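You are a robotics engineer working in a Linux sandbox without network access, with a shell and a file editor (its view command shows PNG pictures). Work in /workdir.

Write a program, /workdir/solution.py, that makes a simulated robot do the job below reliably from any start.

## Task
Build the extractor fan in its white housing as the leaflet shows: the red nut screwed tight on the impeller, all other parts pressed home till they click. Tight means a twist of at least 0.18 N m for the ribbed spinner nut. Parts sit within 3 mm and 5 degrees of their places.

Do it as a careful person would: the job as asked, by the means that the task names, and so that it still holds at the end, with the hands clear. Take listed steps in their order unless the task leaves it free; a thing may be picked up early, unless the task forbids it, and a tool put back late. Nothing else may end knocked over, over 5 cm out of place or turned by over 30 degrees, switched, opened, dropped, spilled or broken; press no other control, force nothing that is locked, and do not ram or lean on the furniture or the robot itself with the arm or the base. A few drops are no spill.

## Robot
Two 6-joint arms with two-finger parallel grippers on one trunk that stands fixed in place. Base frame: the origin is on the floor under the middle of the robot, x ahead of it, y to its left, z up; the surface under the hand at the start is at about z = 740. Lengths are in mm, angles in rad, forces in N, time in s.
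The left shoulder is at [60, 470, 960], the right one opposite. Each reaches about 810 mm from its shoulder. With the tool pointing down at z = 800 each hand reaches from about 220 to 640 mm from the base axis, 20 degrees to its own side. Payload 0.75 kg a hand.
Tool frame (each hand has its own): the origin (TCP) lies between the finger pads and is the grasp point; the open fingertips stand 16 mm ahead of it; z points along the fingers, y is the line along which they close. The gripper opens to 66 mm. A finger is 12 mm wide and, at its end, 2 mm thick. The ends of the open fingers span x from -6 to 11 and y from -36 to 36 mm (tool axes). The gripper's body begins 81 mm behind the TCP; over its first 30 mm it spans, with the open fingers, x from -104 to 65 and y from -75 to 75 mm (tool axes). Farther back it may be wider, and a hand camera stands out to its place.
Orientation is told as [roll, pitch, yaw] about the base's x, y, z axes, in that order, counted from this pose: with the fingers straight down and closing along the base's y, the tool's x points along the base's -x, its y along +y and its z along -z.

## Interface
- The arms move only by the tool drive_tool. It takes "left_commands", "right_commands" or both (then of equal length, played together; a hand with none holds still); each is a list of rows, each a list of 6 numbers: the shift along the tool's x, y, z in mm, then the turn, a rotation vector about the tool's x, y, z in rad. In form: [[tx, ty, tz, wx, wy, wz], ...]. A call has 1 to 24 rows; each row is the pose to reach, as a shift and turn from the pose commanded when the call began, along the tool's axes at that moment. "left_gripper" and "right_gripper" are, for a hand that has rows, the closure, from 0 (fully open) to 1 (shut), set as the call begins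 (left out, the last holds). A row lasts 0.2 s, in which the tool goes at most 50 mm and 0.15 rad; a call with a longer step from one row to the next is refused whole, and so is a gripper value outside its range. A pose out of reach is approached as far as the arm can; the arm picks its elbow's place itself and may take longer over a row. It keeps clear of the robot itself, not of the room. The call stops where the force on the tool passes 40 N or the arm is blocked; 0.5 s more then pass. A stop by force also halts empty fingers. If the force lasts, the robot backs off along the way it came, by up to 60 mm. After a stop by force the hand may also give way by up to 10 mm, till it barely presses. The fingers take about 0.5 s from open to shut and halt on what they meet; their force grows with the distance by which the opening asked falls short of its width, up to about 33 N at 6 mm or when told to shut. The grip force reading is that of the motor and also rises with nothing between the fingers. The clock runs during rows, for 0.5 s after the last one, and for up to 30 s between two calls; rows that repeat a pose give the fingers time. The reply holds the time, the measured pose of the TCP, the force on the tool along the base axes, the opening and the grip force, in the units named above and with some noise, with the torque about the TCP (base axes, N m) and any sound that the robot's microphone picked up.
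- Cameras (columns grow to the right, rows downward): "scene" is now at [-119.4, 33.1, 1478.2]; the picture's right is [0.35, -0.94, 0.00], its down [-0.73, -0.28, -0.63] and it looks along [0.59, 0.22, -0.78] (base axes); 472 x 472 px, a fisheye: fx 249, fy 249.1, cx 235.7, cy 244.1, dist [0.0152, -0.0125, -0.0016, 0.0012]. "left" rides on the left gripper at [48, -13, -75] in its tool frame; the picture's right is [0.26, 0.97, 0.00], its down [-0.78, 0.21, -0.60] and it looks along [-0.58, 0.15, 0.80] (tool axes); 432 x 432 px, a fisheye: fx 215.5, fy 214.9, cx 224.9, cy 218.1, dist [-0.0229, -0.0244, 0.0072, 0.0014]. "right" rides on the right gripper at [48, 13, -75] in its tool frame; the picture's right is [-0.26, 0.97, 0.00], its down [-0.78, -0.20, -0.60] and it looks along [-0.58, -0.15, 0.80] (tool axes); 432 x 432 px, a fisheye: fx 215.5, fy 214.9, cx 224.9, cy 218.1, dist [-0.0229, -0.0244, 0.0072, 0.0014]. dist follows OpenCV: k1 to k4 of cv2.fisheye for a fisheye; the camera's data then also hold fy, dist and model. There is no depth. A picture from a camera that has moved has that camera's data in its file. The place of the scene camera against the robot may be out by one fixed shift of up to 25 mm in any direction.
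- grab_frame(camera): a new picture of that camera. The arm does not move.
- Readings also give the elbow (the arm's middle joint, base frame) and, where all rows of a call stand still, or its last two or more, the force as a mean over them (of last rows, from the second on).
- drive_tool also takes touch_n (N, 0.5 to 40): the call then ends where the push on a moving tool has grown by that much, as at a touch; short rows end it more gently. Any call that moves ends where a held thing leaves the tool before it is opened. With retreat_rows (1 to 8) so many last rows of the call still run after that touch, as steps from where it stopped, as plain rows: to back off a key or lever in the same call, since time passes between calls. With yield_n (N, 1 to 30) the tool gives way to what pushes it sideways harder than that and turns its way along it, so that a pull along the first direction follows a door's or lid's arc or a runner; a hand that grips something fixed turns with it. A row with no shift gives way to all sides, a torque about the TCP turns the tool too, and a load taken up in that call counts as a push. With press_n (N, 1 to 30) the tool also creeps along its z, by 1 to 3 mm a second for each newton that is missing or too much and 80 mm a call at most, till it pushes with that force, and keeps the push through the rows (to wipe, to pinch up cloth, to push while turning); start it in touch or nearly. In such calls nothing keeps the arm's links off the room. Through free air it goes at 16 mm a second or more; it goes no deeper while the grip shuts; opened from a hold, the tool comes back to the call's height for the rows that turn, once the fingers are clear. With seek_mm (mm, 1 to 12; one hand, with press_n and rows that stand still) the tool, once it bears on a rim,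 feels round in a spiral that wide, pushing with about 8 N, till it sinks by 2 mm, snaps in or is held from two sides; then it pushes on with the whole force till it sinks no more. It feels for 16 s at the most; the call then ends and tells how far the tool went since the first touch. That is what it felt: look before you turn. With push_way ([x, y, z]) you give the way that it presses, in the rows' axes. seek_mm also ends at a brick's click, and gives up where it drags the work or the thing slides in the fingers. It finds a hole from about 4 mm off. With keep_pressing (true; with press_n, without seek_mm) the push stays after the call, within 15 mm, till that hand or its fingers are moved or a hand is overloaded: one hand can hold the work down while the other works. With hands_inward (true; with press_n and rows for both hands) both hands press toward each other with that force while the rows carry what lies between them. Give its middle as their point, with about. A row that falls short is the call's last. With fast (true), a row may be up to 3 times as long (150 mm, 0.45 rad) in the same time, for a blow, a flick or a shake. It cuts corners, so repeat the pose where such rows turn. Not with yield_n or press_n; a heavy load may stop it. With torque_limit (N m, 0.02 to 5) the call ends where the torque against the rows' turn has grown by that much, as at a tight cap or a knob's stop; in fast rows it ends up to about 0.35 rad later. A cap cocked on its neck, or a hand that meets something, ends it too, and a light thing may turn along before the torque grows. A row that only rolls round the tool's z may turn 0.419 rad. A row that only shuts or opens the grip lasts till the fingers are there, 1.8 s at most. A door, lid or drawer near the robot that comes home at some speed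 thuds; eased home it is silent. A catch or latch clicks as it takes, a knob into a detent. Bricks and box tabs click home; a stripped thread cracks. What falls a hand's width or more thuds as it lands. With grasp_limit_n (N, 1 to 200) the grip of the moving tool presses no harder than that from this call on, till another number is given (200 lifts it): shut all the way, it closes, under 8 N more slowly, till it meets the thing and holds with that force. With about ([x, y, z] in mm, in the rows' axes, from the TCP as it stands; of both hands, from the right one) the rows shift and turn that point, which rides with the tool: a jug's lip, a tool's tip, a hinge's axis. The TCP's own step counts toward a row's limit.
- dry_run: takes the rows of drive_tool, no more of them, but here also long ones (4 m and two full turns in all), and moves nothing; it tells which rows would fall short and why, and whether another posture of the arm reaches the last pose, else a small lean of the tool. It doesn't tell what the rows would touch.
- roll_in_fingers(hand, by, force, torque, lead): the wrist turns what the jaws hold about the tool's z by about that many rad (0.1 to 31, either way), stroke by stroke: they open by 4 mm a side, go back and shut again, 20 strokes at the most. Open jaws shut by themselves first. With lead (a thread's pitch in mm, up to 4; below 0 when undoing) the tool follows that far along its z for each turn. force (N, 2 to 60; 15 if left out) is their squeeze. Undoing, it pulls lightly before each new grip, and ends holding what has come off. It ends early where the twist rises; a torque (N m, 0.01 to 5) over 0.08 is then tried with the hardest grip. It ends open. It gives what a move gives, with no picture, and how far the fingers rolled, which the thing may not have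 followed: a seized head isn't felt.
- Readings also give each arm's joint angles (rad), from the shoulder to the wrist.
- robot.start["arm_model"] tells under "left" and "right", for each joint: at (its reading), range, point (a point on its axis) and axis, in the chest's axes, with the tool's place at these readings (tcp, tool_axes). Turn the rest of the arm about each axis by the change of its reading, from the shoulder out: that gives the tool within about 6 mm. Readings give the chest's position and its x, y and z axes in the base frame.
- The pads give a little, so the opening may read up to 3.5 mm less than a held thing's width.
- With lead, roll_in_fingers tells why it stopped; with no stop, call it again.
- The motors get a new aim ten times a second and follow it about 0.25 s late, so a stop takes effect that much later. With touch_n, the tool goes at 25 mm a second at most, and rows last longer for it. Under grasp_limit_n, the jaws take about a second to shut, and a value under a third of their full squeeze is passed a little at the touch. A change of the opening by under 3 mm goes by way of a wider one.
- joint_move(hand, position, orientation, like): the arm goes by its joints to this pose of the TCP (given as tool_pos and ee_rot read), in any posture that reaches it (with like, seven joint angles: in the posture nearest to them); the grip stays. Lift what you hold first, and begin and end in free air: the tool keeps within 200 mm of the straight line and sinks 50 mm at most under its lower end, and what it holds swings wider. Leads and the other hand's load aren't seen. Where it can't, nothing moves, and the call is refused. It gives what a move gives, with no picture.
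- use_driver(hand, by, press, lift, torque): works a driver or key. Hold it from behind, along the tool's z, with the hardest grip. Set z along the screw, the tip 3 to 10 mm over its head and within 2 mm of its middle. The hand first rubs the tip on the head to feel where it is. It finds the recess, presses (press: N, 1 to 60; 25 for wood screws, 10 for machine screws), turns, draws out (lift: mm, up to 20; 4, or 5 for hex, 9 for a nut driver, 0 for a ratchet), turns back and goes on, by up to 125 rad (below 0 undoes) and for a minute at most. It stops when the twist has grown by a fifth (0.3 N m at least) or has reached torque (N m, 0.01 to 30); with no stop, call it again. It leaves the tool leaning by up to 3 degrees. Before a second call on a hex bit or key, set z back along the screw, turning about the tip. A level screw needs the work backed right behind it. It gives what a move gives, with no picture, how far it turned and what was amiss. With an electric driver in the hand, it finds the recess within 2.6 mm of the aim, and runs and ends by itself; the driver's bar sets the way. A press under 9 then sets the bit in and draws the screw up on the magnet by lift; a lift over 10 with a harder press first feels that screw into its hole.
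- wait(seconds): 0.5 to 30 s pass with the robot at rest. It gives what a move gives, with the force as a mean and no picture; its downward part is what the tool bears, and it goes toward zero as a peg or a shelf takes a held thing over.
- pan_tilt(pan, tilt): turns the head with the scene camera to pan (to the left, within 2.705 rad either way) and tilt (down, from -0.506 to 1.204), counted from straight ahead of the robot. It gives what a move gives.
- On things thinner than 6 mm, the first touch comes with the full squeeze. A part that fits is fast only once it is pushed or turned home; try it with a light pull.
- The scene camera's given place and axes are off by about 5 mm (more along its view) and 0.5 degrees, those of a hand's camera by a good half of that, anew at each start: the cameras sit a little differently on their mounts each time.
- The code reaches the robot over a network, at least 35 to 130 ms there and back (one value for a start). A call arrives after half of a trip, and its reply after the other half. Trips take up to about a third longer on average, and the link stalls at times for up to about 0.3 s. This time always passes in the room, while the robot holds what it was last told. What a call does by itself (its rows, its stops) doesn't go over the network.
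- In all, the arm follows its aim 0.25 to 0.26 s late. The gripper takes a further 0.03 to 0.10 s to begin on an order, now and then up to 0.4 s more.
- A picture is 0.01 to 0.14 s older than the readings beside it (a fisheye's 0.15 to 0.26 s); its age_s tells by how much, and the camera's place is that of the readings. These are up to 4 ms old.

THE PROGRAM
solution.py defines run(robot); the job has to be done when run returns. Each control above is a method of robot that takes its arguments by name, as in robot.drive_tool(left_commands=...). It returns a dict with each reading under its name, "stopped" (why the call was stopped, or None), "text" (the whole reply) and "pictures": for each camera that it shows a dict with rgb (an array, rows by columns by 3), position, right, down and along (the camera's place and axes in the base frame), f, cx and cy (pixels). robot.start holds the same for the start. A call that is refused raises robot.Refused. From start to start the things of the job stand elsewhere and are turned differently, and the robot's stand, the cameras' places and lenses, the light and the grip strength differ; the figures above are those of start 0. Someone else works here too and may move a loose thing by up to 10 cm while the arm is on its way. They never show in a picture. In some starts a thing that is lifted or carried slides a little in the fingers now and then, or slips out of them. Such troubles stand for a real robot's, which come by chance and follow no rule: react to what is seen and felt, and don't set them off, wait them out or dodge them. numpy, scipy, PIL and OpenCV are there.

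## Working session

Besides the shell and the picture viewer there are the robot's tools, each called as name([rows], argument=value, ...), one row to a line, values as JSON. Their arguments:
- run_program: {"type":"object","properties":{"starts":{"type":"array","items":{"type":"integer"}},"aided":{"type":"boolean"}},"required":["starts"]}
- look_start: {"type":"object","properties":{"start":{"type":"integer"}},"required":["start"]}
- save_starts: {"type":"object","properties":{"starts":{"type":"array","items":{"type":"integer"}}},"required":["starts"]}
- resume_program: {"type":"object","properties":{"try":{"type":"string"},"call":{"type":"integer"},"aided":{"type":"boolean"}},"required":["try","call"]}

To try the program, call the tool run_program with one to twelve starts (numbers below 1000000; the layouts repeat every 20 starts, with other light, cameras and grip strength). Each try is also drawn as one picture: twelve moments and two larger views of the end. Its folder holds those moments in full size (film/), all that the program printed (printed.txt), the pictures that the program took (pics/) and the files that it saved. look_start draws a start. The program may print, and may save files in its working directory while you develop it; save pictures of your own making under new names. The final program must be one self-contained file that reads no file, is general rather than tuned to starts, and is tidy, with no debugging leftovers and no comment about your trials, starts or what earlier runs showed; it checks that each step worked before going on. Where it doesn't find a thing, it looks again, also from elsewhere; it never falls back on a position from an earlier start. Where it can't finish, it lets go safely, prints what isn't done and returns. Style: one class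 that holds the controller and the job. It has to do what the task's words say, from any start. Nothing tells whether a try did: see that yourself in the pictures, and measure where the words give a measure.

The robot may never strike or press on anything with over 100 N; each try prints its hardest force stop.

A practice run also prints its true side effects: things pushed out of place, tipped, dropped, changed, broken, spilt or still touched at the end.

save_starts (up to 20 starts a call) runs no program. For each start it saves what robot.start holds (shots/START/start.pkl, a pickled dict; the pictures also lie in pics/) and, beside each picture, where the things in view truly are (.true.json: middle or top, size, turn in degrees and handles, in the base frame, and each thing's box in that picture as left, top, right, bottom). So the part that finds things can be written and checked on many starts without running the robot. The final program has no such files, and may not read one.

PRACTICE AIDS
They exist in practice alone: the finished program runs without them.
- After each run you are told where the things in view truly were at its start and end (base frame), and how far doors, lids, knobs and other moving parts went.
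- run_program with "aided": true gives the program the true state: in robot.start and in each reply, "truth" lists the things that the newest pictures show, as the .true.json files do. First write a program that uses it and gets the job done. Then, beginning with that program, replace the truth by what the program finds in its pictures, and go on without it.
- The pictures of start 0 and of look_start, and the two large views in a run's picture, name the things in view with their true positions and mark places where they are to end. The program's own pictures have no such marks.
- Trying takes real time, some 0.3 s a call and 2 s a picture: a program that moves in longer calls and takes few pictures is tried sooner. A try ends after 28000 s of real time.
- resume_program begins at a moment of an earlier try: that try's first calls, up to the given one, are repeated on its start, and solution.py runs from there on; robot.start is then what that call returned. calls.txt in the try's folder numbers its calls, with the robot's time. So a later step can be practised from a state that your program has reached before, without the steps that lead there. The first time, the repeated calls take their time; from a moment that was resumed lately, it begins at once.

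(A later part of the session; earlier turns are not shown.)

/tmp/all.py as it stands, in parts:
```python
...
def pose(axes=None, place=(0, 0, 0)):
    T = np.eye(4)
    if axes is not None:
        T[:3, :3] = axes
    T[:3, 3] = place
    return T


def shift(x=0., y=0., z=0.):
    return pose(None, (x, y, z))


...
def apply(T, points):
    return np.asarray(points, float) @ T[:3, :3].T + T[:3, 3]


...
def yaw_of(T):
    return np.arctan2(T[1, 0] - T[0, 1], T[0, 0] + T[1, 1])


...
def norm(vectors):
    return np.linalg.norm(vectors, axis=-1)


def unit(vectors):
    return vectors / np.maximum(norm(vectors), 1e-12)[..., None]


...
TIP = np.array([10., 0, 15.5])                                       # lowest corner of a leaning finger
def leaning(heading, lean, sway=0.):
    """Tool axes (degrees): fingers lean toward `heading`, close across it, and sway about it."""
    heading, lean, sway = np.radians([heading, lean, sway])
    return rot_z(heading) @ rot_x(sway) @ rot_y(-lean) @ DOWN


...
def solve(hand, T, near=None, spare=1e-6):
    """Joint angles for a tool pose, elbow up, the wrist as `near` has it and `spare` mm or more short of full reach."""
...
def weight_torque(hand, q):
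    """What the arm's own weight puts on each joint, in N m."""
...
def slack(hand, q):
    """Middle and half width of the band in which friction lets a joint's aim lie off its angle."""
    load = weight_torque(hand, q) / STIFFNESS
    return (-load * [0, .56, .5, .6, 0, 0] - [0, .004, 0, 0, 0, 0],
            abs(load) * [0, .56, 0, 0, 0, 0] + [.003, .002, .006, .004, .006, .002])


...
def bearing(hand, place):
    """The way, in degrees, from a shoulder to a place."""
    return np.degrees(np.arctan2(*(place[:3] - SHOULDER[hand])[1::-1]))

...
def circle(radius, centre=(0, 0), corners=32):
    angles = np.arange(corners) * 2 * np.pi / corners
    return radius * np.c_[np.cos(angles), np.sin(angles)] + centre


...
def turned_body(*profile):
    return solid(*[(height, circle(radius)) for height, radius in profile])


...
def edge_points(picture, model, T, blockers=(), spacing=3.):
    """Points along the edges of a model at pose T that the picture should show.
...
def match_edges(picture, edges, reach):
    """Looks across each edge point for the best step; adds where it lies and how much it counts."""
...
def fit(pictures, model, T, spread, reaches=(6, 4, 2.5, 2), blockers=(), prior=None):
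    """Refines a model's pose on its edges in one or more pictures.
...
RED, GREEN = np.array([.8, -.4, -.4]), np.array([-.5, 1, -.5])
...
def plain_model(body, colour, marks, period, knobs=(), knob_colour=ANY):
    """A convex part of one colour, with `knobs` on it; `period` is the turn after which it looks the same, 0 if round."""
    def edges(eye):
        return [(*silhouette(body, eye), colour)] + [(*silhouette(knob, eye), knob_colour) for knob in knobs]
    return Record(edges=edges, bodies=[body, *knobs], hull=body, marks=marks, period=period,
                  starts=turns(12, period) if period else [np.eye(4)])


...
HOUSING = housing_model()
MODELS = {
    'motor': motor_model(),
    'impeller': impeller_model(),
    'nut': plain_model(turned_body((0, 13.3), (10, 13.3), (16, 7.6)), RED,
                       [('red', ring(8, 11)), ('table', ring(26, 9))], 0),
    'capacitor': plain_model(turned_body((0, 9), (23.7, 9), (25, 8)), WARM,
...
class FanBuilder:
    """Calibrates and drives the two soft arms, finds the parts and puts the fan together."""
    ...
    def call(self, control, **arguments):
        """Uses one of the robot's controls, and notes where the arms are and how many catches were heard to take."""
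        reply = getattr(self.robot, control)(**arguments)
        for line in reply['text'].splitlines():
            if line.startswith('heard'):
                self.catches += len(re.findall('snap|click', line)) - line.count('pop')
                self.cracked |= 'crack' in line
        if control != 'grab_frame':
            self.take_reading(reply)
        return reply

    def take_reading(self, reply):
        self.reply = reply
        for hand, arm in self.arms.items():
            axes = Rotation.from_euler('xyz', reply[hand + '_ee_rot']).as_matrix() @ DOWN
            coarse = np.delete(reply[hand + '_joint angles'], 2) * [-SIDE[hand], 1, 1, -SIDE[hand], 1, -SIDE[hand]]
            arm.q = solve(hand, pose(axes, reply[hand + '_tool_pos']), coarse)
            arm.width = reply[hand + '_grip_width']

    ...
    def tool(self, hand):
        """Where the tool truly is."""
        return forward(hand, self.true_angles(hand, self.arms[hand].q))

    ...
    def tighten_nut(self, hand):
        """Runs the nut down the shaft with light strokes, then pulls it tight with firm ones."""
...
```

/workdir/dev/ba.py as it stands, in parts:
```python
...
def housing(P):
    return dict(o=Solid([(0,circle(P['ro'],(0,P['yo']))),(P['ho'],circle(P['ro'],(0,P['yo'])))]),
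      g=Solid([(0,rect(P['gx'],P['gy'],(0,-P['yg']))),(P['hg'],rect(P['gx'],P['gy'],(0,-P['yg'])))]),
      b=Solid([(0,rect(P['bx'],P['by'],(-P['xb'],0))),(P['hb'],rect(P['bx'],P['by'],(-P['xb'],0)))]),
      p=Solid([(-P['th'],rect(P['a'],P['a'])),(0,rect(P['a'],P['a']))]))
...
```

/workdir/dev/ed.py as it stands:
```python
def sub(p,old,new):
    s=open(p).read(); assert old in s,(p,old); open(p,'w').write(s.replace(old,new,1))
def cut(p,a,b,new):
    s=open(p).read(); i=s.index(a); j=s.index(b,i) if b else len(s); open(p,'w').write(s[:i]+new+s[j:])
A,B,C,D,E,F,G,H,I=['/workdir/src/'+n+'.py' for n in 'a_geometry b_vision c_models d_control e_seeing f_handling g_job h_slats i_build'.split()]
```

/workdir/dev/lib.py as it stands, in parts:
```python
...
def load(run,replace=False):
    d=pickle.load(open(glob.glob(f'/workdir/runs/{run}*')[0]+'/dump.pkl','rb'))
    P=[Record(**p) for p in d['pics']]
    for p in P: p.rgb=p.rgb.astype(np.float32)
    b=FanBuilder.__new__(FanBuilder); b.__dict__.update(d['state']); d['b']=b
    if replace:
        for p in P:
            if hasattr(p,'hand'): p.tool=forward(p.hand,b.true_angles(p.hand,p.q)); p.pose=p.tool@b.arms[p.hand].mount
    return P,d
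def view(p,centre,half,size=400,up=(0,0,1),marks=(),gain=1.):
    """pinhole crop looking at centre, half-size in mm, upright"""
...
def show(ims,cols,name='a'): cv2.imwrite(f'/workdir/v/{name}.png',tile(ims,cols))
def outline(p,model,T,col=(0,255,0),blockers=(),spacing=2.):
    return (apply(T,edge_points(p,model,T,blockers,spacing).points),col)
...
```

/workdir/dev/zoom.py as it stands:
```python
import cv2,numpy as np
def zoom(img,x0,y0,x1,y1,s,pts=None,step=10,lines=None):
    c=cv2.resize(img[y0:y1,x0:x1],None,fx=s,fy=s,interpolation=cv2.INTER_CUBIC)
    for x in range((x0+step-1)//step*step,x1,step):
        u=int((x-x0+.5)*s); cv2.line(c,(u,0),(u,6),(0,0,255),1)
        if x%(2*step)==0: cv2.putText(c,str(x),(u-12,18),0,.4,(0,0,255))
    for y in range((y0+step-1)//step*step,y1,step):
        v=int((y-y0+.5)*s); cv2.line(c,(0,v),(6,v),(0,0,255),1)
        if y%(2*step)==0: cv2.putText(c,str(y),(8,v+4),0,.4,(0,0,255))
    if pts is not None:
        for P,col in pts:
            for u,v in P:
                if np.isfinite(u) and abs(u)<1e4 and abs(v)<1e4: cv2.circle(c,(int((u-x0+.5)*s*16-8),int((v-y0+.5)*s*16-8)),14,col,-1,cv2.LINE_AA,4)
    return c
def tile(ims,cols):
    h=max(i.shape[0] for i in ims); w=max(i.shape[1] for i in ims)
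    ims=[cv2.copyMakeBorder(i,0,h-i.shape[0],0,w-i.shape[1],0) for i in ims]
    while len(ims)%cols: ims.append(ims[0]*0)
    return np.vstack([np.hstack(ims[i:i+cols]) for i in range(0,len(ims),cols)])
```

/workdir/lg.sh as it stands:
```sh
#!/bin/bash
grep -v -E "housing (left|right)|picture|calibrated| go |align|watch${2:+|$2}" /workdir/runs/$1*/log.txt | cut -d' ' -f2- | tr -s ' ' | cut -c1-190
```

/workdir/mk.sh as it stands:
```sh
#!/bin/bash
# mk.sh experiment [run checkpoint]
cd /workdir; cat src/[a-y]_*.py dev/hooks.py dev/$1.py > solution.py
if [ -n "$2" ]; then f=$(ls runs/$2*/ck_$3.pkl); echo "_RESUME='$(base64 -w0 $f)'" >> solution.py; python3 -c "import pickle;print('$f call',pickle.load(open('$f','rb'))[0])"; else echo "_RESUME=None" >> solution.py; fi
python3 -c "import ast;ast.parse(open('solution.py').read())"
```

```bash
cd /workdir/dev && cat > replay.py <<'EOF'
# offline replay of a logged run from a checkpoint (code must still make the same calls)
from lib import *
class Fake:
    class Refused(Exception): pass
    def __init__(s,R,n): s.R=R; s.n=n
    def __getattr__(s,k):
        def g(**kw):
            kk,kw0,r=s.R[s.n]; s.n+=1
            if kk=='grab_frame' and k!='grab_frame': return g(**kw)
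            assert kk==k,(s.n,kk,k)
            return r
        return g
def replay(run,ck):
    P,d=load(run); n,st=pickle.load(open(glob.glob(f'/workdir/runs/{run}*')[0]+f'/ck_{ck}.pkl','rb'))
    b=FanBuilder.__new__(FanBuilder); b.__dict__.update(st); b.robot=Fake(d['replies'],n); b.take_reading(d['replies'][n-1][2]); b.note=lambda *a:None
    count=[sum(k=='grab_frame' for k,_,_ in d['replies'][:n])]
    def look(hand):
        b.call('wait',seconds=.5); b.call('grab_frame',camera=hand); p=P[count[0]]; count[0]+=1; p.pose=b.tool(hand)@b.arms[hand].mount; return p
    b.look=look
    return b,P,d
EOF
cat > t25.py <<'EOF'
from replay import *
b,P,d=replay(sys.argv[1],'nutin')
_nut=lambda *a:''
old=b.send
ax=apply(b.housing,[0,0,9])
def send(hand,aims,width=None,**o):
    q0=b.arms[hand].q.copy(); r=old(hand,aims,width,**o); a=b.arms[hand]
    if b.robot.n>int(sys.argv[2]): raise SystemExit
    print(b.robot.n,len(aims),'w%.0f'%a.width,'tip',(apply(b.tool(hand),TIP)-ax).round(1),'F',b.reply[hand+'_force'],'aim-q',((aims[-1]-a.q)*1e3).round().astype(int),'dq',((a.q-q0)*1e3).round().astype(int),'trim',(a.trim*1e3).round().astype(int).tolist())
    return r
b.send=send
print(b.arms['right'].q, [(x*1e3).round() for x in slack('right',b.arms['right'].q)], weight_torque('right',b.arms['right'].q))
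b.tighten_nut('right')
EOF
python3 t25.py 037_start12 330 | tr -s ' ' | sed 's/\[ /[/g; s/, /,/g'
```

```text
[0.68 0.9 1.15 0.82 0.23 -0.97] [array([-0.,-26.,-9.,1.,-0.,0.]),array([3.,24.,6.,4.,6.,2.])] [0. 10.57 4.18 -0.13 0.4 -0. ]
234 5 w34 tip [-2.9 3.6 8.4] F [-13.4,-8.6,3.7] aim-q [-4 -5 -14 10 4 -14] dq [-92 89 -184 190 381 -408] trim [[1,-4,4,3,0,-2],[2,0,1,-3,0,1]]
235 2 w34 tip [-0.1 1.8 7.9] F [-15.4,-8.4,2.8] aim-q [-1 -7 -16 -2 0 8] dq [-7 9 -14 0 11 14] trim [[1,-4,4,3,-1,-3],[2,0,1,-3,0,2]]
236 2 w34 tip [0.7 2.6 8.1] F [-10.0,-7.7,4.1] aim-q [2 -9 -11 4 -4 1] dq [0 4 -8 2 2 -3] trim [[1,-4,4,2,-1,-2],[1,0,1,-2,-1,3]]
237 2 w25 tip [0.9 2.7 8.4] F [1.3,1.7,2.6] aim-q [1 -29 -4 2 1 2] dq [0 -1 1 2 -1 -4] trim [[1,-5,4,2,-1,-2],[1,0,1,-2,-1,3]]
238 13 w25 tip [4.7 -3.2 7.9] F [-12.7,-21.5,6.1] aim-q [10 -2 -9 1 0 4] dq [300 21 -43 -1948 57 2673] trim [[1,-5,4,2,-1,-2],[1,0,1,-2,-1,3]]
239 1 w34 tip [4.7 -3.3 7.7] F [-3.0,-7.3,6.4] aim-q [10 -3 -6 1 -3 2] dq [1 2 -3 0 3 2] trim [[1,-5,4,2,-1,-2],[1,0,1,-2,-1,3]]
240 13 w34 tip [4.6 1.8 7.5] F [-14.4,-7.1,3.1] aim-q [-2 -6 -21 -2 8 6] dq [-306 -8 17 1927 -47 -2664] trim [[1,-5,4,2,-1,-2],[1,0,1,-2,-1,3]]
241 2 w34 tip [0. 3.4 9.2] F [14.5,9.3,-5.0] aim-q [4 -58 7 11 0 -4] dq [5 -7 1 -18 13 30] trim [[1,-4,3,2,-1,-1],[1,0,2,-2,0,2]]
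242 2 w24 tip [-0.2 3. 8.7] F [-4.8,-3.8,0.6] aim-q [1 -30 -3 12 -3 -11] dq [0 0 -2 -7 3 9] trim [[1,-5,3,3,-1,-2],[1,0,3,-3,-1,1]]
243 13 w24 tip [3.7 -2.2 7.5] F [-12.8,-20.5,6.6] aim-q [10 3 -22 6 8 0] dq [294 6 -10 -1863 13 2587] trim [[1,-5,3,3,-1,-2],[1,0,3,-3,-1,1]]
244 1 w34 tip [3.6 -2.5 7.2] F [-13.7,-21.7,6.7] aim-q [9 -2 -9 -5 -5 9] dq [1 5 -12 11 14 -8] trim [[1,-5,3,3,-1,-2],[1,0,3,-3,-1,1]]
245 13 w34 tip [3.8 2.5 8.5] F [-17.6,-9.2,3.2] aim-q [-4 -8 -12 10 4 -14] dq [-296 0 -5 1819 -22 -2541] trim [[1,-5,3,3,-1,-2],[1,0,3,-3,-1,1]]
246 2 w34 tip [-1.2 3.7 8.4] F [15.9,9.9,-6.2] aim-q [3 -55 -2 2 3 4] dq [3 -7 11 4 9 -7] trim [[1,-4,4,3,-1,-3],[1,0,2,-2,-1,2]]
247 2 w34 tip [3. 2.5 8. ] F [-15.4,-8.5,2.2] aim-q [-1 -12 -8 -1 -4 4] dq [-5 7 -8 7 -6 -7] trim [[1,-4,3,3,-1,-3],[1,0,2,-2,-1,2]]
248 2 w34 tip [-1.2 3.8 8.3] F [17.1,10.9,-6.1] aim-q [3 -57 0 4 -1 -1] dq [3 -5 8 2 8 -1] trim [[1,-5,4,3,-1,-3],[1,-1,1,-2,-1,2]]
249 2 w34 tip [0.7 3.1 8.1] F [2.4,1.9,-1.9] aim-q [-4 -32 -8 4 -2 -2] dq [-1 0 3 2 -10 -1] trim [[1,-5,4,3,-2,-3],[0,-1,1,-2,-2,2]]
250 2 w25 tip [0.9 3.1 8.1] F [8.3,5.2,0.7] aim-q [1 -30 -2 5 -1 1] dq [0 1 -1 0 1 -4] trim [[1,-5,4,3,-1,-3],[1,-1,1,-2,-2,2]]
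251 13 w25 tip [3.8 -2.8 7. ] F [-13.4,-20.8,5.5] aim-q [9 2 -18 -3 6 9] dq [292 0 0 -1824 9 2544] trim [[1,-5,4,3,-1,-3],[1,-1,1,-2,-2,2]]
252 1 w34 tip [4.1 -2.7 7.1] F [-8.7,-12.7,5.7] aim-q [9 2 -20 3 8 4] dq [0 0 2 -6 -2 5] trim [[1,-5,4,3,-1,-3],[1,-1,1,-2,-2,2]]
253 13 w34 tip [4.7 2.3 8. ] F [-2.1,-1.5,2.9] aim-q [-2 -9 -14 0 5 4] dq [-294 7 -16 1820 -9 -2544] trim [[1,-5,4,3,-1,-3],[1,-1,1,-2,-2,2]]
254 2 w34 tip [-0.6 3.5 7.8] F [16.5,10.9,-6.0] aim-q [1 -56 0 14 5 -11] dq [5 -8 13 -3 6 10] trim [[1,-5,4,2,-1,-1],[0,-1,1,-3,-2,1]]
255 2 w34 tip [-0.7 3. 8.8] F [-6.1,-3.8,-0.3] aim-q [-4 -28 -22 3 2 6] dq [0 -5 7 3 -2 -7] trim [[0,-5,3,3,-1,-1],[0,-1,1,-2,-2,1]]
256 2 w34 tip [0.8 2.9 9.6] F [-1.4,-0.9,2.2] aim-q [-3 -5 -21 -3 3 8] dq [-2 1 -1 9 -4 -9] trim [[0,-5,2,3,-1,-1],[0,-1,2,-2,-2,1]]
257 2 w24 tip [-0.4 2.4 6.9] F [13.4,8.0,0.2] aim-q [1 -31 -11 -1 0 10] dq [0 2 5 6 1 -11] trim [[0,-5,2,3,-1,-1],[0,-1,3,-2,-2,1]]
258 13 w24 tip [4.1 -3.1 6.5] F [-13.2,-20.1,6.3] aim-q [9 1 -20 2 4 4] dq [292 4 -9 -1834 10 2560] trim [[0,-5,2,3,-1,-1],[0,-1,3,-2,-2,1]]
259 1 w34 tip [4. -3.1 6.4] F [-12.8,-19.2,6.4] aim-q [8 0 -19 8 2 -5] dq [1 1 -1 -6 3 8] trim [[0,-5,2,3,-1,-1],[0,-1,3,-2,-2,1]]
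260 13 w34 tip [4.7 2.3 9.9] F [-15.3,-9.4,3.3] aim-q [-3 -2 -24 1 10 6] dq [-294 -3 -5 1828 -21 -2555] trim [[0,-5,2,3,-1,-1],[0,-1,3,-2,-2,1]]
261 2 w34 tip [0.1 2.9 7.8] F [16.2,10.7,-5.0] aim-q [4 -58 3 4 1 -5] dq [2 -1 6 1 12 4] trim [[0,-4,1,2,0,0],[0,0,4,-3,-1,0]]
262 2 w25 tip [-0.5 2.6 7.3] F [-5.3,-3.9,0.2] aim-q [0 -29 -6 12 -3 -7] dq [0 0 -1 -8 4 7] trim [[0,-4,1,2,0,0],[0,0,4,-3,-2,0]]
263 13 w24 tip [3.8 -2.9 5.7] F [-13.6,-20.8,6.7] aim-q [9 0 -18 -4 2 15] dq [289 6 -11 -1790 10 2509] trim [[0,-4,1,2,0,0],[0,0,4,-3,-2,0]]
264 1 w34 tip [3.8 -2.8 5.6] F [-6.5,-11.5,5.0] aim-q [10 0 -18 -6 4 18] dq [-1 0 1 3 -2 -2] trim [[0,-4,1,2,0,0],[0,0,4,-3,-2,0]]
265 13 w34 tip [4.6 2.5 8.9] F [-14.8,-8.2,2.6] aim-q [-3 -5 -20 3 8 5] dq [-288 2 -14 1758 -12 -2483] trim [[0,-4,1,2,0,0],[0,0,4,-3,-2,0]]
266 2 w34 tip [-0.5 2.2 6.8] F [16.8,11.6,-5.3] aim-q [1 -58 -1 3 0 1] dq [-1 -3 12 13 16 -1] trim [[0,-4,1,2,0,1],[0,0,4,-3,-1,-1]]
267 2 w34 tip [-0.7 3.2 7.2] F [-4.2,-2.3,-1.1] aim-q [0 -32 -25 -9 1 17] dq [0 0 2 14 -2 -16] trim [[0,-4,0,1,-1,1],[0,0,4,-4,-2,-1]]
268 2 w34 tip [0.6 3.3 8.5] F [7.3,5.2,-5.1] aim-q [1 -58 -6 4 -11 0] dq [-1 0 -3 0 -1 1] trim [[0,-4,0,1,-1,1],[0,0,4,-4,-2,-1]]
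269 2 w25 tip [0.7 3.4 8.6] F [9.1,7.4,0.5] aim-q [0 -29 -10 -1 2 8] dq [0 0 2 4 -2 -7] trim [[0,-5,0,1,-1,1],[0,1,4,-4,-1,-1]]
270 13 w25 tip [4.5 -2.1 7.1] F [-14.0,-20.6,4.7] aim-q [8 0 -18 -8 4 15] dq [289 -1 4 -1794 -4 2514] trim [[0,-5,0,1,-1,1],[0,1,4,-4,-1,-1]]
271 1 w34 tip [4.4 -2.3 7.1] F [-14.5,-20.7,5.5] aim-q [7 -2 -15 -7 -1 14] dq [1 1 -3 -1 5 1] trim [[0,-5,0,1,-1,1],[0,1,4,-4,-1,-1]]
276 13 w34 tip [4.3 3.8 11.1] F [-9.4,-4.8,3.5] aim-q [-4 -3 -21 5 6 -1] dq [-288 1 -15 1768 -7 -2486] trim [[0,-5,0,1,-1,1],[0,1,4,-4,-1,-1]]
277 2 w34 tip [1.1 2. 9.4] F [16.3,9.4,-6.2] aim-q [2 -59 5 10 -3 -3] dq [-2 -3 6 -5 16 4] trim [[0,-4,0,1,-1,0],[0,1,4,-4,-1,-1]]
278 2 w24 tip [0.4 1.7 9.1] F [-9.4,-5.7,0.4] aim-q [-1 -27 -12 4 1 1] dq [1 -2 5 -1 -1 0] trim [[0,-4,0,1,-2,0],[0,1,5,-4,-2,-1]]
279 13 w24 tip [3.1 -2. 8.5] F [-13.6,-20.0,5.7] aim-q [7 0 -18 0 5 5] dq [289 1 -1 -1737 1 2464] trim [[0,-4,0,1,-2,0],[0,1,5,-4,-2,-1]]
280 1 w34 tip [3.3 -2.1 8.7] F [-8.2,-14.5,5.9] aim-q [7 1 -21 9 6 0] dq [1 -1 2 -9 -1 5] trim [[0,-4,0,1,-2,0],[0,1,5,-4,-2,-1]]
281 13 w34 tip [4. 2.4 9.2] F [-14.5,-8.5,2.8] aim-q [-5 -5 -18 15 7 -13] dq [-287 5 -13 1731 -14 -2450] trim [[0,-4,0,1,-2,0],[0,1,5,-4,-2,-1]]
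282 2 w34 tip [0.5 2.6 10.1] F [13.8,8.3,-5.3] aim-q [1 -58 7 13 -5 -11] dq [-1 -3 0 2 19 11] trim [[0,-4,0,3,-1,-1],[1,1,5,-3,-1,0]]
283 2 w34 tip [0.3 3.4 10.3] F [-13.7,-9.2,3.1] aim-q [-1 -1 -25 1 0 6] dq [1 0 1 5 -2 -7] trim [[0,-4,1,3,-2,-1],[1,1,6,-2,-2,0]]
284 2 w34 tip [1.6 3.3 10.2] F [-9.6,-5.8,4.3] aim-q [-3 -3 -18 1 -2 4] dq [-2 4 -4 5 0 -5] trim [[0,-3,1,3,-2,-1],[1,2,6,-2,-2,0]]
285 2 w34 tip [-1.9 0.5 2.1] F [11.6,8.2,-1.9] aim-q [0 -30 -14 9 2 -3] dq [0 -1 21 -2 -4 3] trim [[0,-4,1,3,-2,-1],[1,2,6,-2,-2,0]]
286 2 w25 tip [-1.6 -0.1 0.1] F [-1.1,-0.4,-0.7] aim-q [1 -30 -11 1 4 2] dq [-1 2 3 4 -5 -3] trim [[0,-4,0,3,-2,-1],[1,2,5,-2,-2,0]]
287 13 w25 tip [1.9 -2.9 -0.8] F [-12.7,-19.8,5.7] aim-q [12 3 -19 -10 6 23] dq [285 5 -9 -1721 1 2456] trim [[0,-4,0,3,-2,-1],[1,2,5,-2,-2,0]]
288 1 w34 tip [1.8 -2.9 -1.1] F [-11.6,-17.0,6.7] aim-q [11 2 -18 -4 3 14] dq [1 1 -1 -6 2 9] trim [[0,-4,0,3,-2,-1],[1,2,5,-2,-2,0]]
289 13 w34 tip [4.5 0.7 8.3] F [-15.1,-8.8,3.0] aim-q [-4 -5 -19 7 7 1] dq [-289 4 -40 1688 21 -2431] trim [[0,-4,0,3,-2,-1],[1,2,5,-2,-2,0]]
290 2 w34 tip [-0. 4.1 10.3] F [15.6,9.5,-5.2] aim-q [2 -57 3 7 -5 -1] dq [6 -7 8 6 3 1] trim [[0,-4,0,3,-2,0],[1,2,5,-2,-1,0]]
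291 2 w34 tip [1.3 -0.6 0.2] F [-7.4,-5.4,4.0] aim-q [1 -14 -1 7 -5 3] dq [-6 12 5 0 -4 -3] trim [[0,-4,0,3,-2,0],[0,2,5,-2,-1,0]]
292 2 w34 tip [3.2 4.9 11.8] F [2.0,1.3,-4.8] aim-q [3 -62 -6 6 0 -3] dq [5 -7 -17 1 -1 2] trim [[0,-5,0,3,-1,0],[0,1,4,-2,-1,0]]
293 2 w34 tip [1. 3.5 9.5] F [16.5,10.9,-5.7] aim-q [-2 -61 6 2 -1 2] dq [-2 -1 6 4 9 -2] trim [[0,-5,1,3,-1,0],[0,1,3,-2,-1,0]]
294 2 w25 tip [0.5 3.4 9.8] F [-6.2,-4.1,0.9] aim-q [0 -28 -9 3 -1 2] dq [0 -2 3 2 0 -2] trim [[0,-5,2,3,-2,0],[0,1,4,-2,-2,0]]
295 13 w25 tip [6. -2.7 9. ] F [-13.6,-20.2,6.0] aim-q [10 -3 -10 -9 1 20] dq [279 -8 17 -1673 -23 2386] trim [[0,-5,2,3,-2,0],[0,1,4,-2,-2,0]]
296 1 w34 tip [6. -2.8 8.9] F [-7.5,-11.6,5.2] aim-q [9 -4 -8 -8 -2 20] dq [1 1 -2 -1 3 0] trim [[0,-5,2,3,-2,0],[0,1,4,-2,-2,0]]
297 13 w34 tip [5.5 5.7 9.4] F [-12.2,-8.0,2.6] aim-q [-3 -10 -9 6 1 -2] dq [-278 29 -58 1648 24 -2362] trim [[0,-5,2,3,-2,0],[0,1,4,-2,-2,0]]
298 2 w34 tip [1.1 2.9 9.6] F [16.2,12.4,-4.9] aim-q [-3 -57 2 11 3 -10] dq [-1 -16 24 -5 10 9] trim [[0,-6,3,3,-2,0],[0,1,3,-2,-2,0]]
299 2 w34 tip [1. 3.4 9.4] F [-0.8,0.1,-0.1] aim-q [0 -32 0 1 -3 3] dq [0 -1 7 13 -8 -3] trim [[0,-6,3,3,-2,0],[0,1,3,-2,-2,0]]
300 2 w24 tip [1. 2.3 8.8] F [-8.5,-4.3,0.2] aim-q [0 -30 -4 15 -3 -13] dq [0 0 -1 -11 3 13] trim [[0,-6,2,2,-2,0],[0,1,3,-3,-2,0]]
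301 13 w24 tip [4.5 -4. 8.3] F [-13.1,-20.4,4.9] aim-q [9 1 -18 1 5 11] dq [277 -17 35 -1629 -28 2347] trim [[0,-6,2,2,-2,0],[0,1,3,-3,-2,0]]
302 1 w34 tip [4.2 -4. 7.8] F [-14.5,-21.7,6.8] aim-q [8 0 -16 -1 1 10] dq [1 2 -3 2 4 1] trim [[0,-6,2,2,-2,0],[0,1,3,-3,-2,0]]
303 13 w34 tip [5.3 2.1 8. ] F [-16.0,-9.0,2.7] aim-q [-5 -4 -20 12 7 -8] dq [-279 34 -70 1600 37 -2331] trim [[0,-6,2,2,-2,0],[0,1,3,-3,-2,0]]
304 2 w34 tip [1.1 3.1 9.6] F [17.7,10.8,-5.4] aim-q [3 -59 6 8 0 -4] dq [4 -9 10 -2 8 3] trim [[0,-5,2,3,-1,-1],[0,1,3,-3,-2,0]]
305 2 w34 tip [0.5 2.3 7.6] F [-3.8,-2.1,-1.5] aim-q [0 -32 2 10 -8 -6] dq [0 0 6 1 -2 6] trim [[0,-5,2,3,-1,-1],[0,1,4,-3,-2,0]]
306 2 w25 tip [0.6 2.3 7.7] F [-5.9,-3.4,0.4] aim-q [-1 -29 -7 6 3 -2] dq [0 -1 2 -1 -3 1] trim [[0,-5,2,3,-2,-1],[0,1,4,-2,-2,0]]
307 13 w25 tip [5.3 -4.5 6.6] F [-12.5,-19.3,6.2] aim-q [12 2 -21 -3 10 10] dq [269 -20 42 -1565 -41 2290] trim [[0,-5,2,3,-2,-1],[0,1,4,-2,-2,0]]
308 1 w34 tip [5.9 -5.3 6.1] F [-8.9,-17.0,4.9] aim-q [11 0 -21 9 7 -9] dq [1 2 1 -13 3 19] trim [[0,-5,2,3,-2,-1],[0,1,4,-2,-2,0]]
309 13 w34 tip [7.5 3.8 8.5] F [-17.1,-9.0,1.8] aim-q [-4 -8 -12 9 1 -7] dq [-275 55 -117 1555 69 -2281] trim [[0,-5,2,3,-2,-1],[0,1,4,-2,-2,0]]
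310 2 w34 tip [0.8 4.1 10.4] F [17.8,10.9,-5.2] aim-q [0 -58 8 15 0 -11] dq [6 -18 23 -9 10 10] trim [[0,-5,3,3,-2,-1],[0,1,3,-2,-2,1]]
311 2 w34 tip [1.1 2.5 8.3] F [19.4,11.5,-5.2] aim-q [-3 -58 5 13 -8 -11] dq [-2 -3 13 6 -9 -14] trim [[0,-5,4,3,-2,-1],[0,1,4,-2,-2,1]]
312 2 w34 tip [1. 3. 8.9] F [-4.6,-2.0,-1.1] aim-q [0 -33 8 10 -11 -4] dq [-1 0 0 7 0 2] trim [[0,-5,4,4,-2,-2],[0,1,4,-2,-2,2]]
313 2 w34 tip [1.7 4. 10.1] F [12.6,8.5,-3.9] aim-q [0 -63 20 13 -16 -13] dq [0 1 -3 7 -2 -14] trim [[0,-5,4,4,-3,-2],[0,1,5,-1,-1,2]]
314 2 w21 tip [3.4 5.1 16.6] F [-4.6,-2.6,1.1] aim-q [0 -28 13 14 -11 -12] dq [0 -3 -15 -8 8 9] trim [[0,-6,6,4,-4,-3],[0,1,6,-1,0,3]]
315 13 w9 tip [7.8 3.1 17.6] F [11.7,12.6,1.0] aim-q [65 72 -155 -204 259 357] dq [209 -119 234 -1328 -335 1884] trim [[0,-6,6,4,-4,-3],[0,1,6,-1,0,3]]
316 1 w34 tip [6. 2.9 15.4] F [2.5,3.5,-1.4] aim-q [1 4 -14 -8 13 2] dq [-1 -4 14 8 -13 -2] trim [[0,-6,6,4,-4,-3],[0,1,6,-1,0,3]]
321 10 w34 tip [3.9 7.5 25.7] F [-15.9,-9.7,2.6] aim-q [-2 28 -39 -12 15 8] dq [-207 104 -230 1338 326 -1876] trim [[0,-6,6,4,-4,-3],[0,1,6,-1,0,3]]
322 2 w34 tip [-0.6 1.2 6.8] F [8.2,6.2,-1.4] aim-q [0 5 -19 -22 1 19] dq [-5 3 50 28 -18 -51] trim [[0,-4,4,3,-3,-2],[0,2,7,-2,1,1]]
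323 2 w34 tip [1.3 3.2 10.6] F [19.1,11.2,-5.1] aim-q [6 -27 -10 -13 -10 8] dq [0 -4 4 20 -14 -8] trim [[0,-3,3,3,-2,-1],[-1,3,6,-2,0,0]]
324 2 w34 tip [-0.6 1.4 6.3] F [12.5,6.9,-5.5] aim-q [7 -25 -16 -19 -2 14] dq [1 -6 25 7 -13 -14] trim [[1,-3,3,3,-2,-1],[0,3,6,-2,0,0]]
325 2 w34 tip [0.8 4. 12.5] F [0.0,-1.1,-4.2] aim-q [6 -24 -24 -18 -6 13] dq [2 -7 0 8 -9 -13] trim [[1,-3,2,2,-1,-1],[0,3,5,-1,-1,0]]
326 2 w22 tip [0.9 5.6 15. ] F [12.7,8.7,-0.1] aim-q [1 -28 -3 -7 -1 -2] dq [0 0 -4 9 1 1] trim [[1,-3,1,1,-1,-1],[1,3,6,0,-1,0]]
327 13 w11 tip [0.8 6.8 36.7] F [-11.4,-7.7,3.2] aim-q [227 132 -209 -1625 269 2162] dq [63 -138 210 -97 -286 267] trim [[1,-3,1,1,-1,-1],[1,3,6,0,-1,0]]
328 1 w34 tip [0.8 7. 37.2] F [-10.9,-7.0,1.3] aim-q [0 0 2 1 -3 0] dq [0 0 -2 -1 3 0] trim [[1,-3,1,1,-1,-1],[1,3,6,0,-1,0]]
329 4 w34 tip [3.7 10.9 16.3] F [-15.4,-8.0,2.5] aim-q [-1 -12 20 10 -6 -11] dq [-66 155 -224 159 277 -324] trim [[1,-3,1,1,-1,-1],[1,3,6,0,-1,0]]
330 2 w34 tip [3.3 5.1 13. ] F [6.7,5.8,-5.3] aim-q [-3 -66 33 14 -9 -15] dq [-3 -3 0 -45 17 13] trim [[1,-5,2,1,-2,-2],[1,2,4,0,-2,1]]
```

```bash
cd /workdir/dev && cat > t26.py <<'EOF'
from lib import *
for r in sorted(glob.glob('/workdir/runs/03[57]_*')):
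    n,st=pickle.load(open(r+'/ck_survey.pkl','rb')); print(os.path.basename(r),st['housing'][:3,3].round(1),'%.1f'%np.degrees(yaw_of(st['housing'])),np.degrees(st['arms']['right'].offset).round(1),np.degrees(st['arms']['left'].offset).round(1))
for x in (560,580,600):
  axis=np.array([x,0,820.])
  for lean in (36,40,44,47,50):
    o=[]
    for turn in (0,10,20,25,30,35,40):
        axes=leaning(bearing('right',axis)+turn,lean); T=pose(axes, axis + 3 * unit(axes[:, 2] * [1, 1, 0]) - axes @ TIP); q=solve('right',T)
        o.append('%d: %.2f %.2f %.2f %.2f|'%(turn,q[1],q[2],q[3],q[4]))
    print(x,lean,*o)
EOF
python3 t26.py
```

```text
035_start10 [580.4  -1.2 806.2] -0.3 [-0.6 -0.5  0.1  1.   0.7  3.7] [-0.5 -0.5  0.3  1.  -1.1 -1.5]
035_start11 [580.9   2.4 807.6] 0.2 [ 0.5 -0.3 -0.5 -0.7 -0.2 -1.1] [-0.4 -0.4 -0.1  1.7  0.1 -0.5]
035_start17 [581.7   6.8 804.5] 0.8 [ 1.1 -0.4  0.5 -1.5 -3.   0. ] [-0.2 -0.2  0.1  2.4  0.7 -0.7]
035_start19 [580.4  -4.2 807.1] -0.5 [-1.2 -0.6  0.1  1.7  1.6  0.2] [ 0.2 -0.8  0.4 -1.4 -1.2  0.2]
035_start2 [581.5   4.4 807.7] 0.6 [-0.6 -0.7  0.1  2.6 -0.7  1.8] [ 1.6 -0.7  0.2 -2.6  1.7 -1.7]
035_start4 [581.   -2.6 806.8] -0.4 [ 0.6 -0.5  0.1 -2.7  0.   0.2] [-1.8 -0.4  0.2  4.3 -1.8  1.1]
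035_start8 [583.8  -1.8 808.1] -0.2 [ 0.3 -0.5 -0.  -1.4 -1.  -2.6] [-0.5 -0.4 -0.2  1.  -1.3 -5.3]
035_start9 [582.3   5.5 806.4] 0.6 [ 1.5 -0.4  0.  -2.6 -2.3 -0.2] [ 0.6 -0.3 -0.1  0.1  0.9  1.8]
037_start1 [575.    3.  806.7] -0.0 [-1.7 -0.7  0.2  5.2  1.5  0.1] [-0.9  0.  -0.5  3.7  2.5  0. ]
037_start12 [577.3  -2.3 805.8] -0.4 [ 0.3 -0.1 -0.2 -1.9  1.5  0.7] [-2.  -0.  -0.2  4.3 -0.5 -0.1]
037_start13 [577.8   2.2 806.6] 0.1 [ 0.3 -0.5 -0.  -0.2  0.2  4.1] [-0.8 -0.3  0.1  2.7  0.6  1.8]
037_start14 [585.9  -4.9 805.2] -0.4 [-0.8 -0.6  0.4  0.6 -0.6 -3.5] [ 1.1 -0.4 -0.4 -4.  -1.1  0.8]
037_start3 [582.7  -6.  806.4] -0.6 [-0.4 -0.4 -0.  -0.8  0.9 -0.9] [-0.5 -0.2 -0.4 -0.2 -1.8 -0.7]
037_start5 [575.    0.2 805. ] -0.0 [ 0.9 -0.3  0.2 -2.6  1.1  0.2] [-1.  -0.  -0.2  2.4  1.1  4.5]
037_start6 [585.3  -3.  805.8] -0.3 [-1.4 -0.4 -0.1  2.7  0.2  2.2] [ 0.1 -0.3 -0.  -0.9 -1.9 -0.4]
037_start7 [578.9   2.4 807.1] 0.4 [ 0.6 -0.4 -0.  -1.1 -0.4 -2.9] [ 0.1 -0.2 -0.4  0.6  1.4 -0.7]
560 36 0: 0.97 0.87 0.00 0.67| 10: 0.98 0.84 0.19 0.70| 20: 1.02 0.78 0.34 0.79| 25: 1.05 0.72 0.40 0.85| 30: 1.08 0.65 0.44 0.93| 35: 1.14 0.54 0.47 1.02| 40: 1.23 0.36 0.49 1.14|
560 40 0: 0.93 0.98 -0.00 0.53| 10: 0.94 0.96 0.26 0.57| 20: 0.97 0.90 0.44 0.67| 25: 1.00 0.85 0.51 0.74| 30: 1.03 0.78 0.55 0.81| 35: 1.07 0.70 0.58 0.90| 40: 1.13 0.58 0.60 1.01|
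560 44 0: 0.90 1.08 -0.00 0.39| 10: 0.91 1.06 0.36 0.44| 20: 0.94 1.00 0.58 0.56| 25: 0.96 0.95 0.64 0.64| 30: 1.00 0.89 0.68 0.73| 35: 1.04 0.80 0.70 0.82| 40: 1.09 0.70 0.71 0.93|
560 47 0: 0.88 1.15 0.00 0.30| 10: 0.89 1.13 0.48 0.36| 20: 0.92 1.06 0.71 0.50| 25: 0.95 1.01 0.77 0.58| 30: 0.98 0.95 0.79 0.67| 35: 1.02 0.87 0.81 0.77| 40: 1.07 0.77 0.81 0.88|
560 50 0: 0.87 1.20 -0.00 0.20| 10: 0.88 1.18 0.66 0.28| 20: 0.91 1.12 0.88 0.44| 25: 0.93 1.07 0.91 0.54| 30: 0.96 1.00 0.92 0.63| 35: 1.00 0.93 0.92 0.74| 40: 1.05 0.83 0.90 0.84|
580 36 0: 1.06 0.70 0.00 0.76| 10: 1.07 0.67 0.17 0.79| 20: 1.12 0.57 0.31 0.89| 25: 1.17 0.48 0.36 0.96| 30: 1.26 0.30 0.40 1.08| 35: 1.31 0.20 0.43 1.17| 40: 1.31 0.20 0.48 1.21|
580 40 0: 1.00 0.85 0.00 0.60| 10: 1.01 0.82 0.23 0.64| 20: 1.05 0.74 0.40 0.74| 25: 1.08 0.68 0.46 0.81| 30: 1.13 0.58 0.51 0.90| 35: 1.21 0.43 0.53 1.01| 40: 1.32 0.20 0.54 1.17|
580 44 0: 0.96 0.96 0.00 0.45| 10: 0.97 0.94 0.32 0.50| 20: 1.01 0.86 0.53 0.62| 25: 1.04 0.80 0.59 0.70| 30: 1.08 0.72 0.63 0.79| 35: 1.13 0.61 0.65 0.89| 40: 1.22 0.44 0.66 1.02|
580 47 0: 0.93 1.03 0.00 0.35| 10: 0.95 1.01 0.42 0.41| 20: 0.98 0.94 0.64 0.54| 25: 1.01 0.88 0.70 0.63| 30: 1.05 0.80 0.73 0.72| 35: 1.10 0.70 0.75 0.83| 40: 1.17 0.56 0.75 0.95|
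580 50 0: 0.92 1.10 0.00 0.25| 10: 0.93 1.07 0.56 0.33| 20: 0.97 1.00 0.79 0.48| 25: 0.99 0.94 0.83 0.57| 30: 1.03 0.87 0.85 0.67| 35: 1.08 0.78 0.85 0.78| 40: 1.14 0.65 0.84 0.90|
600 36 0: 1.19 0.43 0.00 0.89| 10: 1.23 0.36 0.15 0.94| 20: 1.31 0.20 0.27 1.07| 25: 1.31 0.20 0.33 1.10| 30: 1.31 0.20 0.39 1.13| 35: 1.31 0.20 0.43 1.17| 40: 1.31 0.20 0.47 1.21|
600 40 0: 1.09 0.67 0.00 0.69| 10: 1.11 0.63 0.21 0.73| 20: 1.17 0.51 0.36 0.84| 25: 1.23 0.38 0.41 0.95| 30: 1.32 0.20 0.45 1.07| 35: 1.32 0.20 0.50 1.12| 40: 1.32 0.20 0.54 1.16|
600 44 0: 1.03 0.82 0.00 0.53| 10: 1.04 0.79 0.28 0.57| 20: 1.09 0.69 0.47 0.69| 25: 1.13 0.61 0.53 0.78| 30: 1.20 0.48 0.56 0.89| 35: 1.34 0.20 0.57 1.06| 40: 1.34 0.20 0.61 1.12|
600 47 0: 1.00 0.90 0.00 0.42| 10: 1.01 0.87 0.36 0.47| 20: 1.06 0.79 0.57 0.60| 25: 1.09 0.71 0.63 0.69| 30: 1.15 0.61 0.67 0.80| 35: 1.23 0.45 0.68 0.93| 40: 1.35 0.20 0.67 1.09|
600 50 0: 0.98 0.98 0.00 0.32| 10: 0.99 0.95 0.47 0.38| 20: 1.03 0.86 0.70 0.53| 25: 1.07 0.80 0.75 0.63| 30: 1.11 0.70 0.78 0.73| 35: 1.18 0.57 0.78 0.85| 40: 1.32 0.29 0.75 1.02|
```

```bash
cd /workdir/dev && cat > t27.py <<'EOF'
from lib import *
def nutm(r=12.9,b=1.1,h=10.4,t=7.9,H=15.8): return plain_model(turned_body((0,r-b),(b,r),(h,r),(H,t)),RED,[],0)
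old=MODELS['nut']; ims=[]
for s in (1,3,5,6,7,12,14):
    P,d=load(f'037_start{s}'); b=d['b']; log=open(f'/workdir/runs/037_start{s}/log.txt').read().split('\n'); last=[]; k=0
    for l in log:
        if ' picture ' in l: last=(last+[int(l.split()[3])])[-2:]
        if 'measure nut' in l:
            k+=1
            if k>3: break
            v=np.array(l.split('T[')[1].split(']')[0].split(),float); T=b.housing@shift(*v[:3]); pics=[P[i] for i in last]; o=[]
            for m in (old,nutm()):
                f=fit(pics,m,T,np.array([3,3,3,.02,.02,0]),(8,5,3,2,1.5)); g=[fit([p],m,f.pose,np.zeros(6),(1.5,)) for p in pics]
                o.append('%.2f/%d %s each %s'%(f.share,f.count,(f.pose-b.housing)[:3,3].round(1),['%.2f/%d'%(x.share,x.count) for x in g]))
            print(s,k,' || '.join(o))
            if s in(1,5,7) and k<3:
                for p in pics: ims.append(view(p,apply(f.pose,[0,0,6]),28,300,marks=[outline(p,m,f.pose)]))
show(ims,4)
EOF
python3 t27.py
```

```text
1 1 0.00/0 [ 0.   1.5 31.4] each ['0.00/0', '0.00/0'] || 0.00/0 [ 0.   1.5 31.4] each ['0.00/0', '0.00/0']
1 2 0.07/3 [ 0.2  0.7 34. ] each ['0.07/3', '0.00/0'] || 0.04/2 [ 0.2  0.7 34. ] each ['0.04/2', '0.00/0']
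1 3 0.55/29 [ 1.9 -1.5 13.1] each ['0.57/30', '0.00/0'] || 0.79/41 [-0.1 -1.7 13.3] each ['0.69/36', '0.00/0']
3 1 0.49/23 [-0.   0.3 29.4] each ['0.58/7', '0.33/12'] || 0.63/27 [ 0.7  0.4 28.5] each ['0.73/8', '0.75/24']
3 2 0.42/20 [ 0.6  0.5 30.2] each ['0.50/6', '0.42/15'] || 0.74/34 [ 1.1  0.3 29.5] each ['0.67/8', '0.79/27']
3 3 0.39/30 [ 0.2 -0.2 16.5] each ['0.36/5', '0.35/22'] || 0.53/39 [-0.  -0.4 16.4] each ['0.54/7', '0.52/31']
5 1 0.39/18 [-0.7  0.  31.6] each ['0.50/6', '0.44/15'] || 0.64/27 [ 0.4  0.2 30.6] each ['0.45/5', '0.55/18']
5 2 0.52/24 [ 0.   0.  32.6] each ['0.75/9', '0.43/15'] || 0.64/30 [ 0.8  0.2 31.5] each ['0.36/4', '0.58/21']
5 3 0.27/20 [ 1.4  0.6 15.9] each ['0.27/4', '0.37/22'] || 0.37/26 [ 0.2 -0.2 16. ] each ['0.33/4', '0.39/22']
6 1 0.47/21 [-0.4  0.8 34.6] each ['0.36/4', '0.44/15'] || 0.57/24 [ 0.1  0.5 33.8] each ['0.44/4', '0.54/19']
6 2 0.45/21 [-0.5  0.9 35.3] each ['0.50/5', '0.42/15'] || 0.64/28 [ 0.5  0.8 34.4] each ['0.60/6', '0.70/23']
6 3 0.42/32 [ 0.7  0.9 16.1] each ['0.20/3', '0.37/23'] || 0.50/35 [-0.1 -0.1 16.2] each ['0.56/5', '0.51/31']
7 1 0.44/28 [ 4.1  2.9 27.6] each ['0.05/1', '0.63/27'] || 0.62/36 [ 1.7  0.5 28.4] each ['0.33/5', '0.67/30']
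7 2 0.51/33 [ 3.5  3.  27.9] each ['0.11/2', '0.74/34'] || 0.58/35 [ 1.5  0.9 28.5] each ['0.21/3', '0.71/32']
7 3 0.05/4 [-0.3  0.3 18. ] each ['0.00/0', '0.08/5'] || 0.05/4 [-0.3  0.3 18. ] each ['0.00/0', '0.08/5']
12 1 0.30/15 [ 1.4  1.2 27.8] each ['0.15/2', '0.31/11'] || 0.55/26 [ 1.8  1.5 27. ] each ['0.42/5', '0.71/25']
12 2 0.55/27 [ 1.9  1.9 28.6] each ['0.29/4', '0.64/23'] || 0.62/30 [ 0.7  1.  28.8] each ['0.64/7', '0.71/25']
12 3 0.45/30 [ 0.5  0.1 16.2] each ['0.25/3', '0.35/19'] || 0.44/31 [ 0.5  0.2 16.3] each ['0.55/6', '0.58/33']
14 1 0.47/22 [ 0.2  0.7 30.2] each ['0.75/9', '0.51/18'] || 0.77/37 [ 1.   0.5 29.3] each ['0.73/8', '0.81/30']
14 2 0.54/27 [ 0.9 -0.1 30.1] each ['0.62/8', '0.47/18'] || 0.71/34 [ 1.5 -0.4 29.3] each ['0.44/4', '0.71/27']
14 3 0.54/39 [ 0.2 -0.2 17. ] each ['0.54/7', '0.49/29'] || 0.54/36 [ 0.2 -0.4 16.6] each ['0.45/5', '0.54/31']
```

View /workdir/v/a.png

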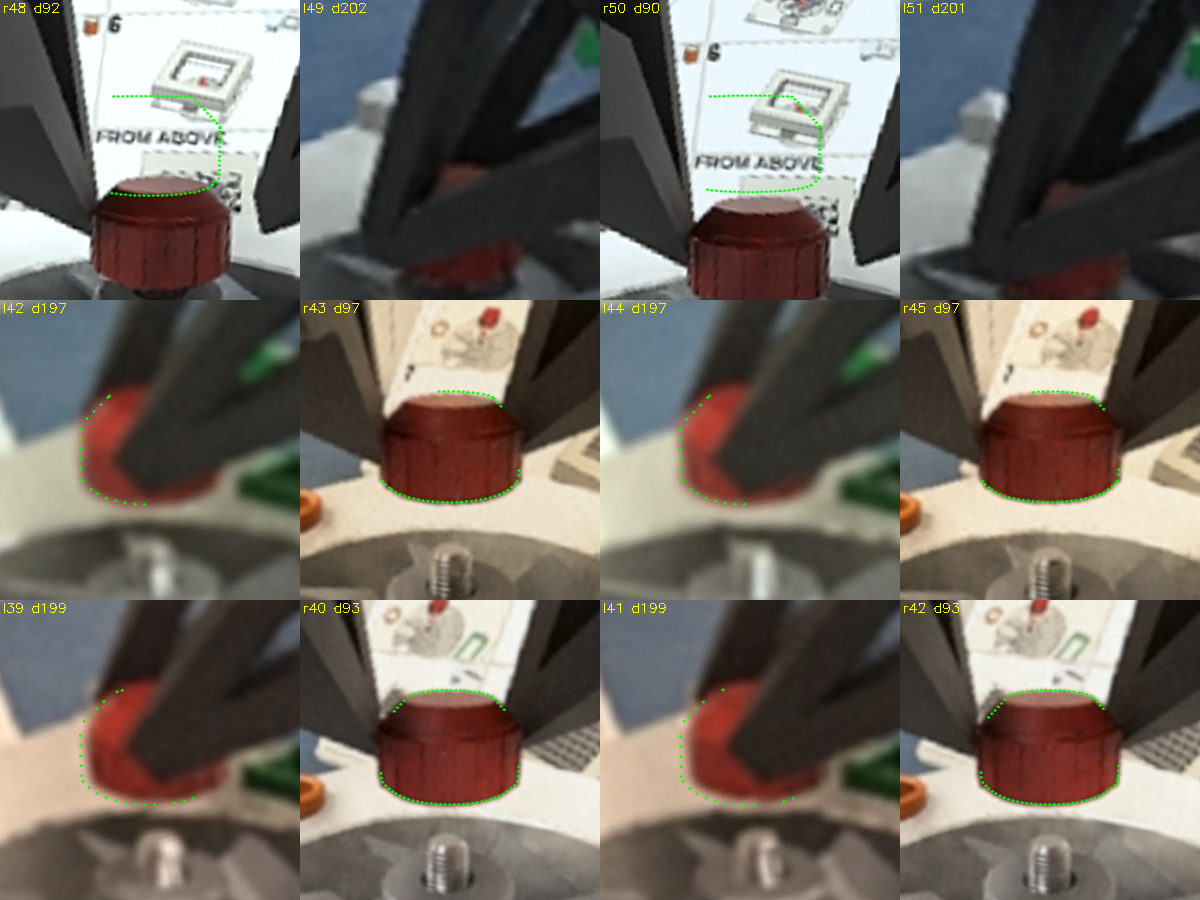

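```bash
cd /workdir/dev && python3 - <<'EOF'
from ed import *
sub('lib.py',"glob.glob(f'/workdir/runs/{run}*')[0]+'/dump.pkl'","sorted(glob.glob(f'/workdir/runs/{run}*'))[0]+'/dump.pkl'")
sub('replay.py',"glob.glob(f'/workdir/runs/{run}*')[0]","sorted(glob.glob(f'/workdir/runs/{run}*'))[0]")
sub('../lg.sh','/workdir/runs/$1*/log.txt','$(ls -d /workdir/runs/$1* | head -1)/log.txt')
sub('../mk.sh','f=$(ls runs/$2*/ck_$3.pkl)','f=$(ls -d runs/$2* | head -1)/ck_$3.pkl')
EOF
cd ..; for s in 1 3 5 6 7 12 14; do echo s$s; grep -B6 "measure nut" runs/037_start$s/log.txt | grep -E "align|measure" | head -3 | cut -d' ' -f3- | tr -s ' '; done
cd dev; cat > t28.py <<'EOF'
from lib import *
ims=[]
for s,i in ((7,40),(5,43),(7,39)):
    P,d=load(f'037_start{s}'); b=d['b']; p=P[i]; T=b.housing
    im=cv2.resize(p.rgb[...,::-1].astype(np.uint8),None,fx=2,fy=2,interpolation=cv2.INTER_CUBIC)
    e=match_edges(p,edge_points(p,HOUSING,T),2)
    for (u,v),w,f in zip(e.pixels,e.weight,e.found):
        cv2.circle(im,(int((u+.5)*2),int((v+.5)*2)),1,(0,255,0) if w>0 and norm(f-[u,v])<1.2 else (0,0,255),-1)
    ims.append(im[60:600,100:780])
show(ims,3)
EOF
python3 t28.py
```

```text
s1
align left 0.52 173 [ 0.02 -1.38 -0.54 0.17 -0.04 -0. ]
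align right 0.64 258 [-1.05 -0.41 -0.76 0.16 0.33 -0.19]
measure nut 0.60 33 [ 0.96 1.12 1.18 -0.76 1.14 -0. ] T[-0. 1.5 31.4 -1.4 1.4 19.3] [19, 14, 18, 22]
s3
align left 0.70 238 [-0.09 0.16 0.1 0.03 0.03 -0.02]
align right 0.45 182 [-1.11 -1.18 0.72 -0.1 -0.07 -0.17]
measure nut 0.53 26 [ 0.55 -0.25 -0.29 2.29 1.28 0. ] T[ 0.5 0.8 28.5 0.8 3.1 95.3] [13, 8, 10, 13]
s5
align left 0.59 203 [-0.02 -0. -0.26 -0.05 0.12 0.05]
align right 0.51 215 [-1.23 -1. 0.84 0.2 -0.04 -0.16]
measure nut 0.46 21 [ 0.58 0.35 0.57 0.43 -0.21 -0. ] T[-0.6 0.1 31.6 0.4 0.2 97.4] [9, 5, 11, 10]
s6
align left 0.61 216 [-0.15 -0.38 -0.6 -0.07 0.05 -0.04]
align right 0.47 180 [-0.65 -0.84 -0.3 0.18 0.01 -0.21]
measure nut 0.49 22 [-0.18 0.27 2.06 0.07 0.06 0. ] T[-0.4 0.8 34.5 0.3 0. 53.6] [10, 9, 6, 7]
s7
align left 0.68 234 [-0.03 0.31 -0.13 0.02 -0.05 -0.03]
align right 0.46 171 [-1.1 -1.18 0.79 0.02 -0.18 -0.07]
measure nut 0.51 32 [ 4.64 2.72 -1.1 1.04 -1.74 0.02] T[ 4.3 3.1 27.8 1.1 -1.4 14.7] [10, 16, 12, 0]
s12
align left 0.58 194 [-0.23 -0.3 -0.31 -0.06 0.12 -0.04]
align right 0.46 184 [-1.84 -0.54 0.66 0.28 -0.03 -0.13]
measure nut 0.48 24 [ 0.72 -0.82 -0.02 0.84 3.47 -0. ] T[ 0.9 0.1 27.4 -0.8 4. 50.4] [11, 4, 10, 7]
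s14
align left 0.75 257 [ 0.03 0.88 0.43 -0.01 0.04 0.11]
align right 0.65 277 [-0.77 -0.88 -0.32 0.13 0.09 -0.36]
measure nut 0.53 26 [ 0.12 0.27 0.78 -1.42 0.99 0. ] T[ 0.6 0.5 29.7 -1.6 1.1 14.7] [13, 11, 12, 12]
```

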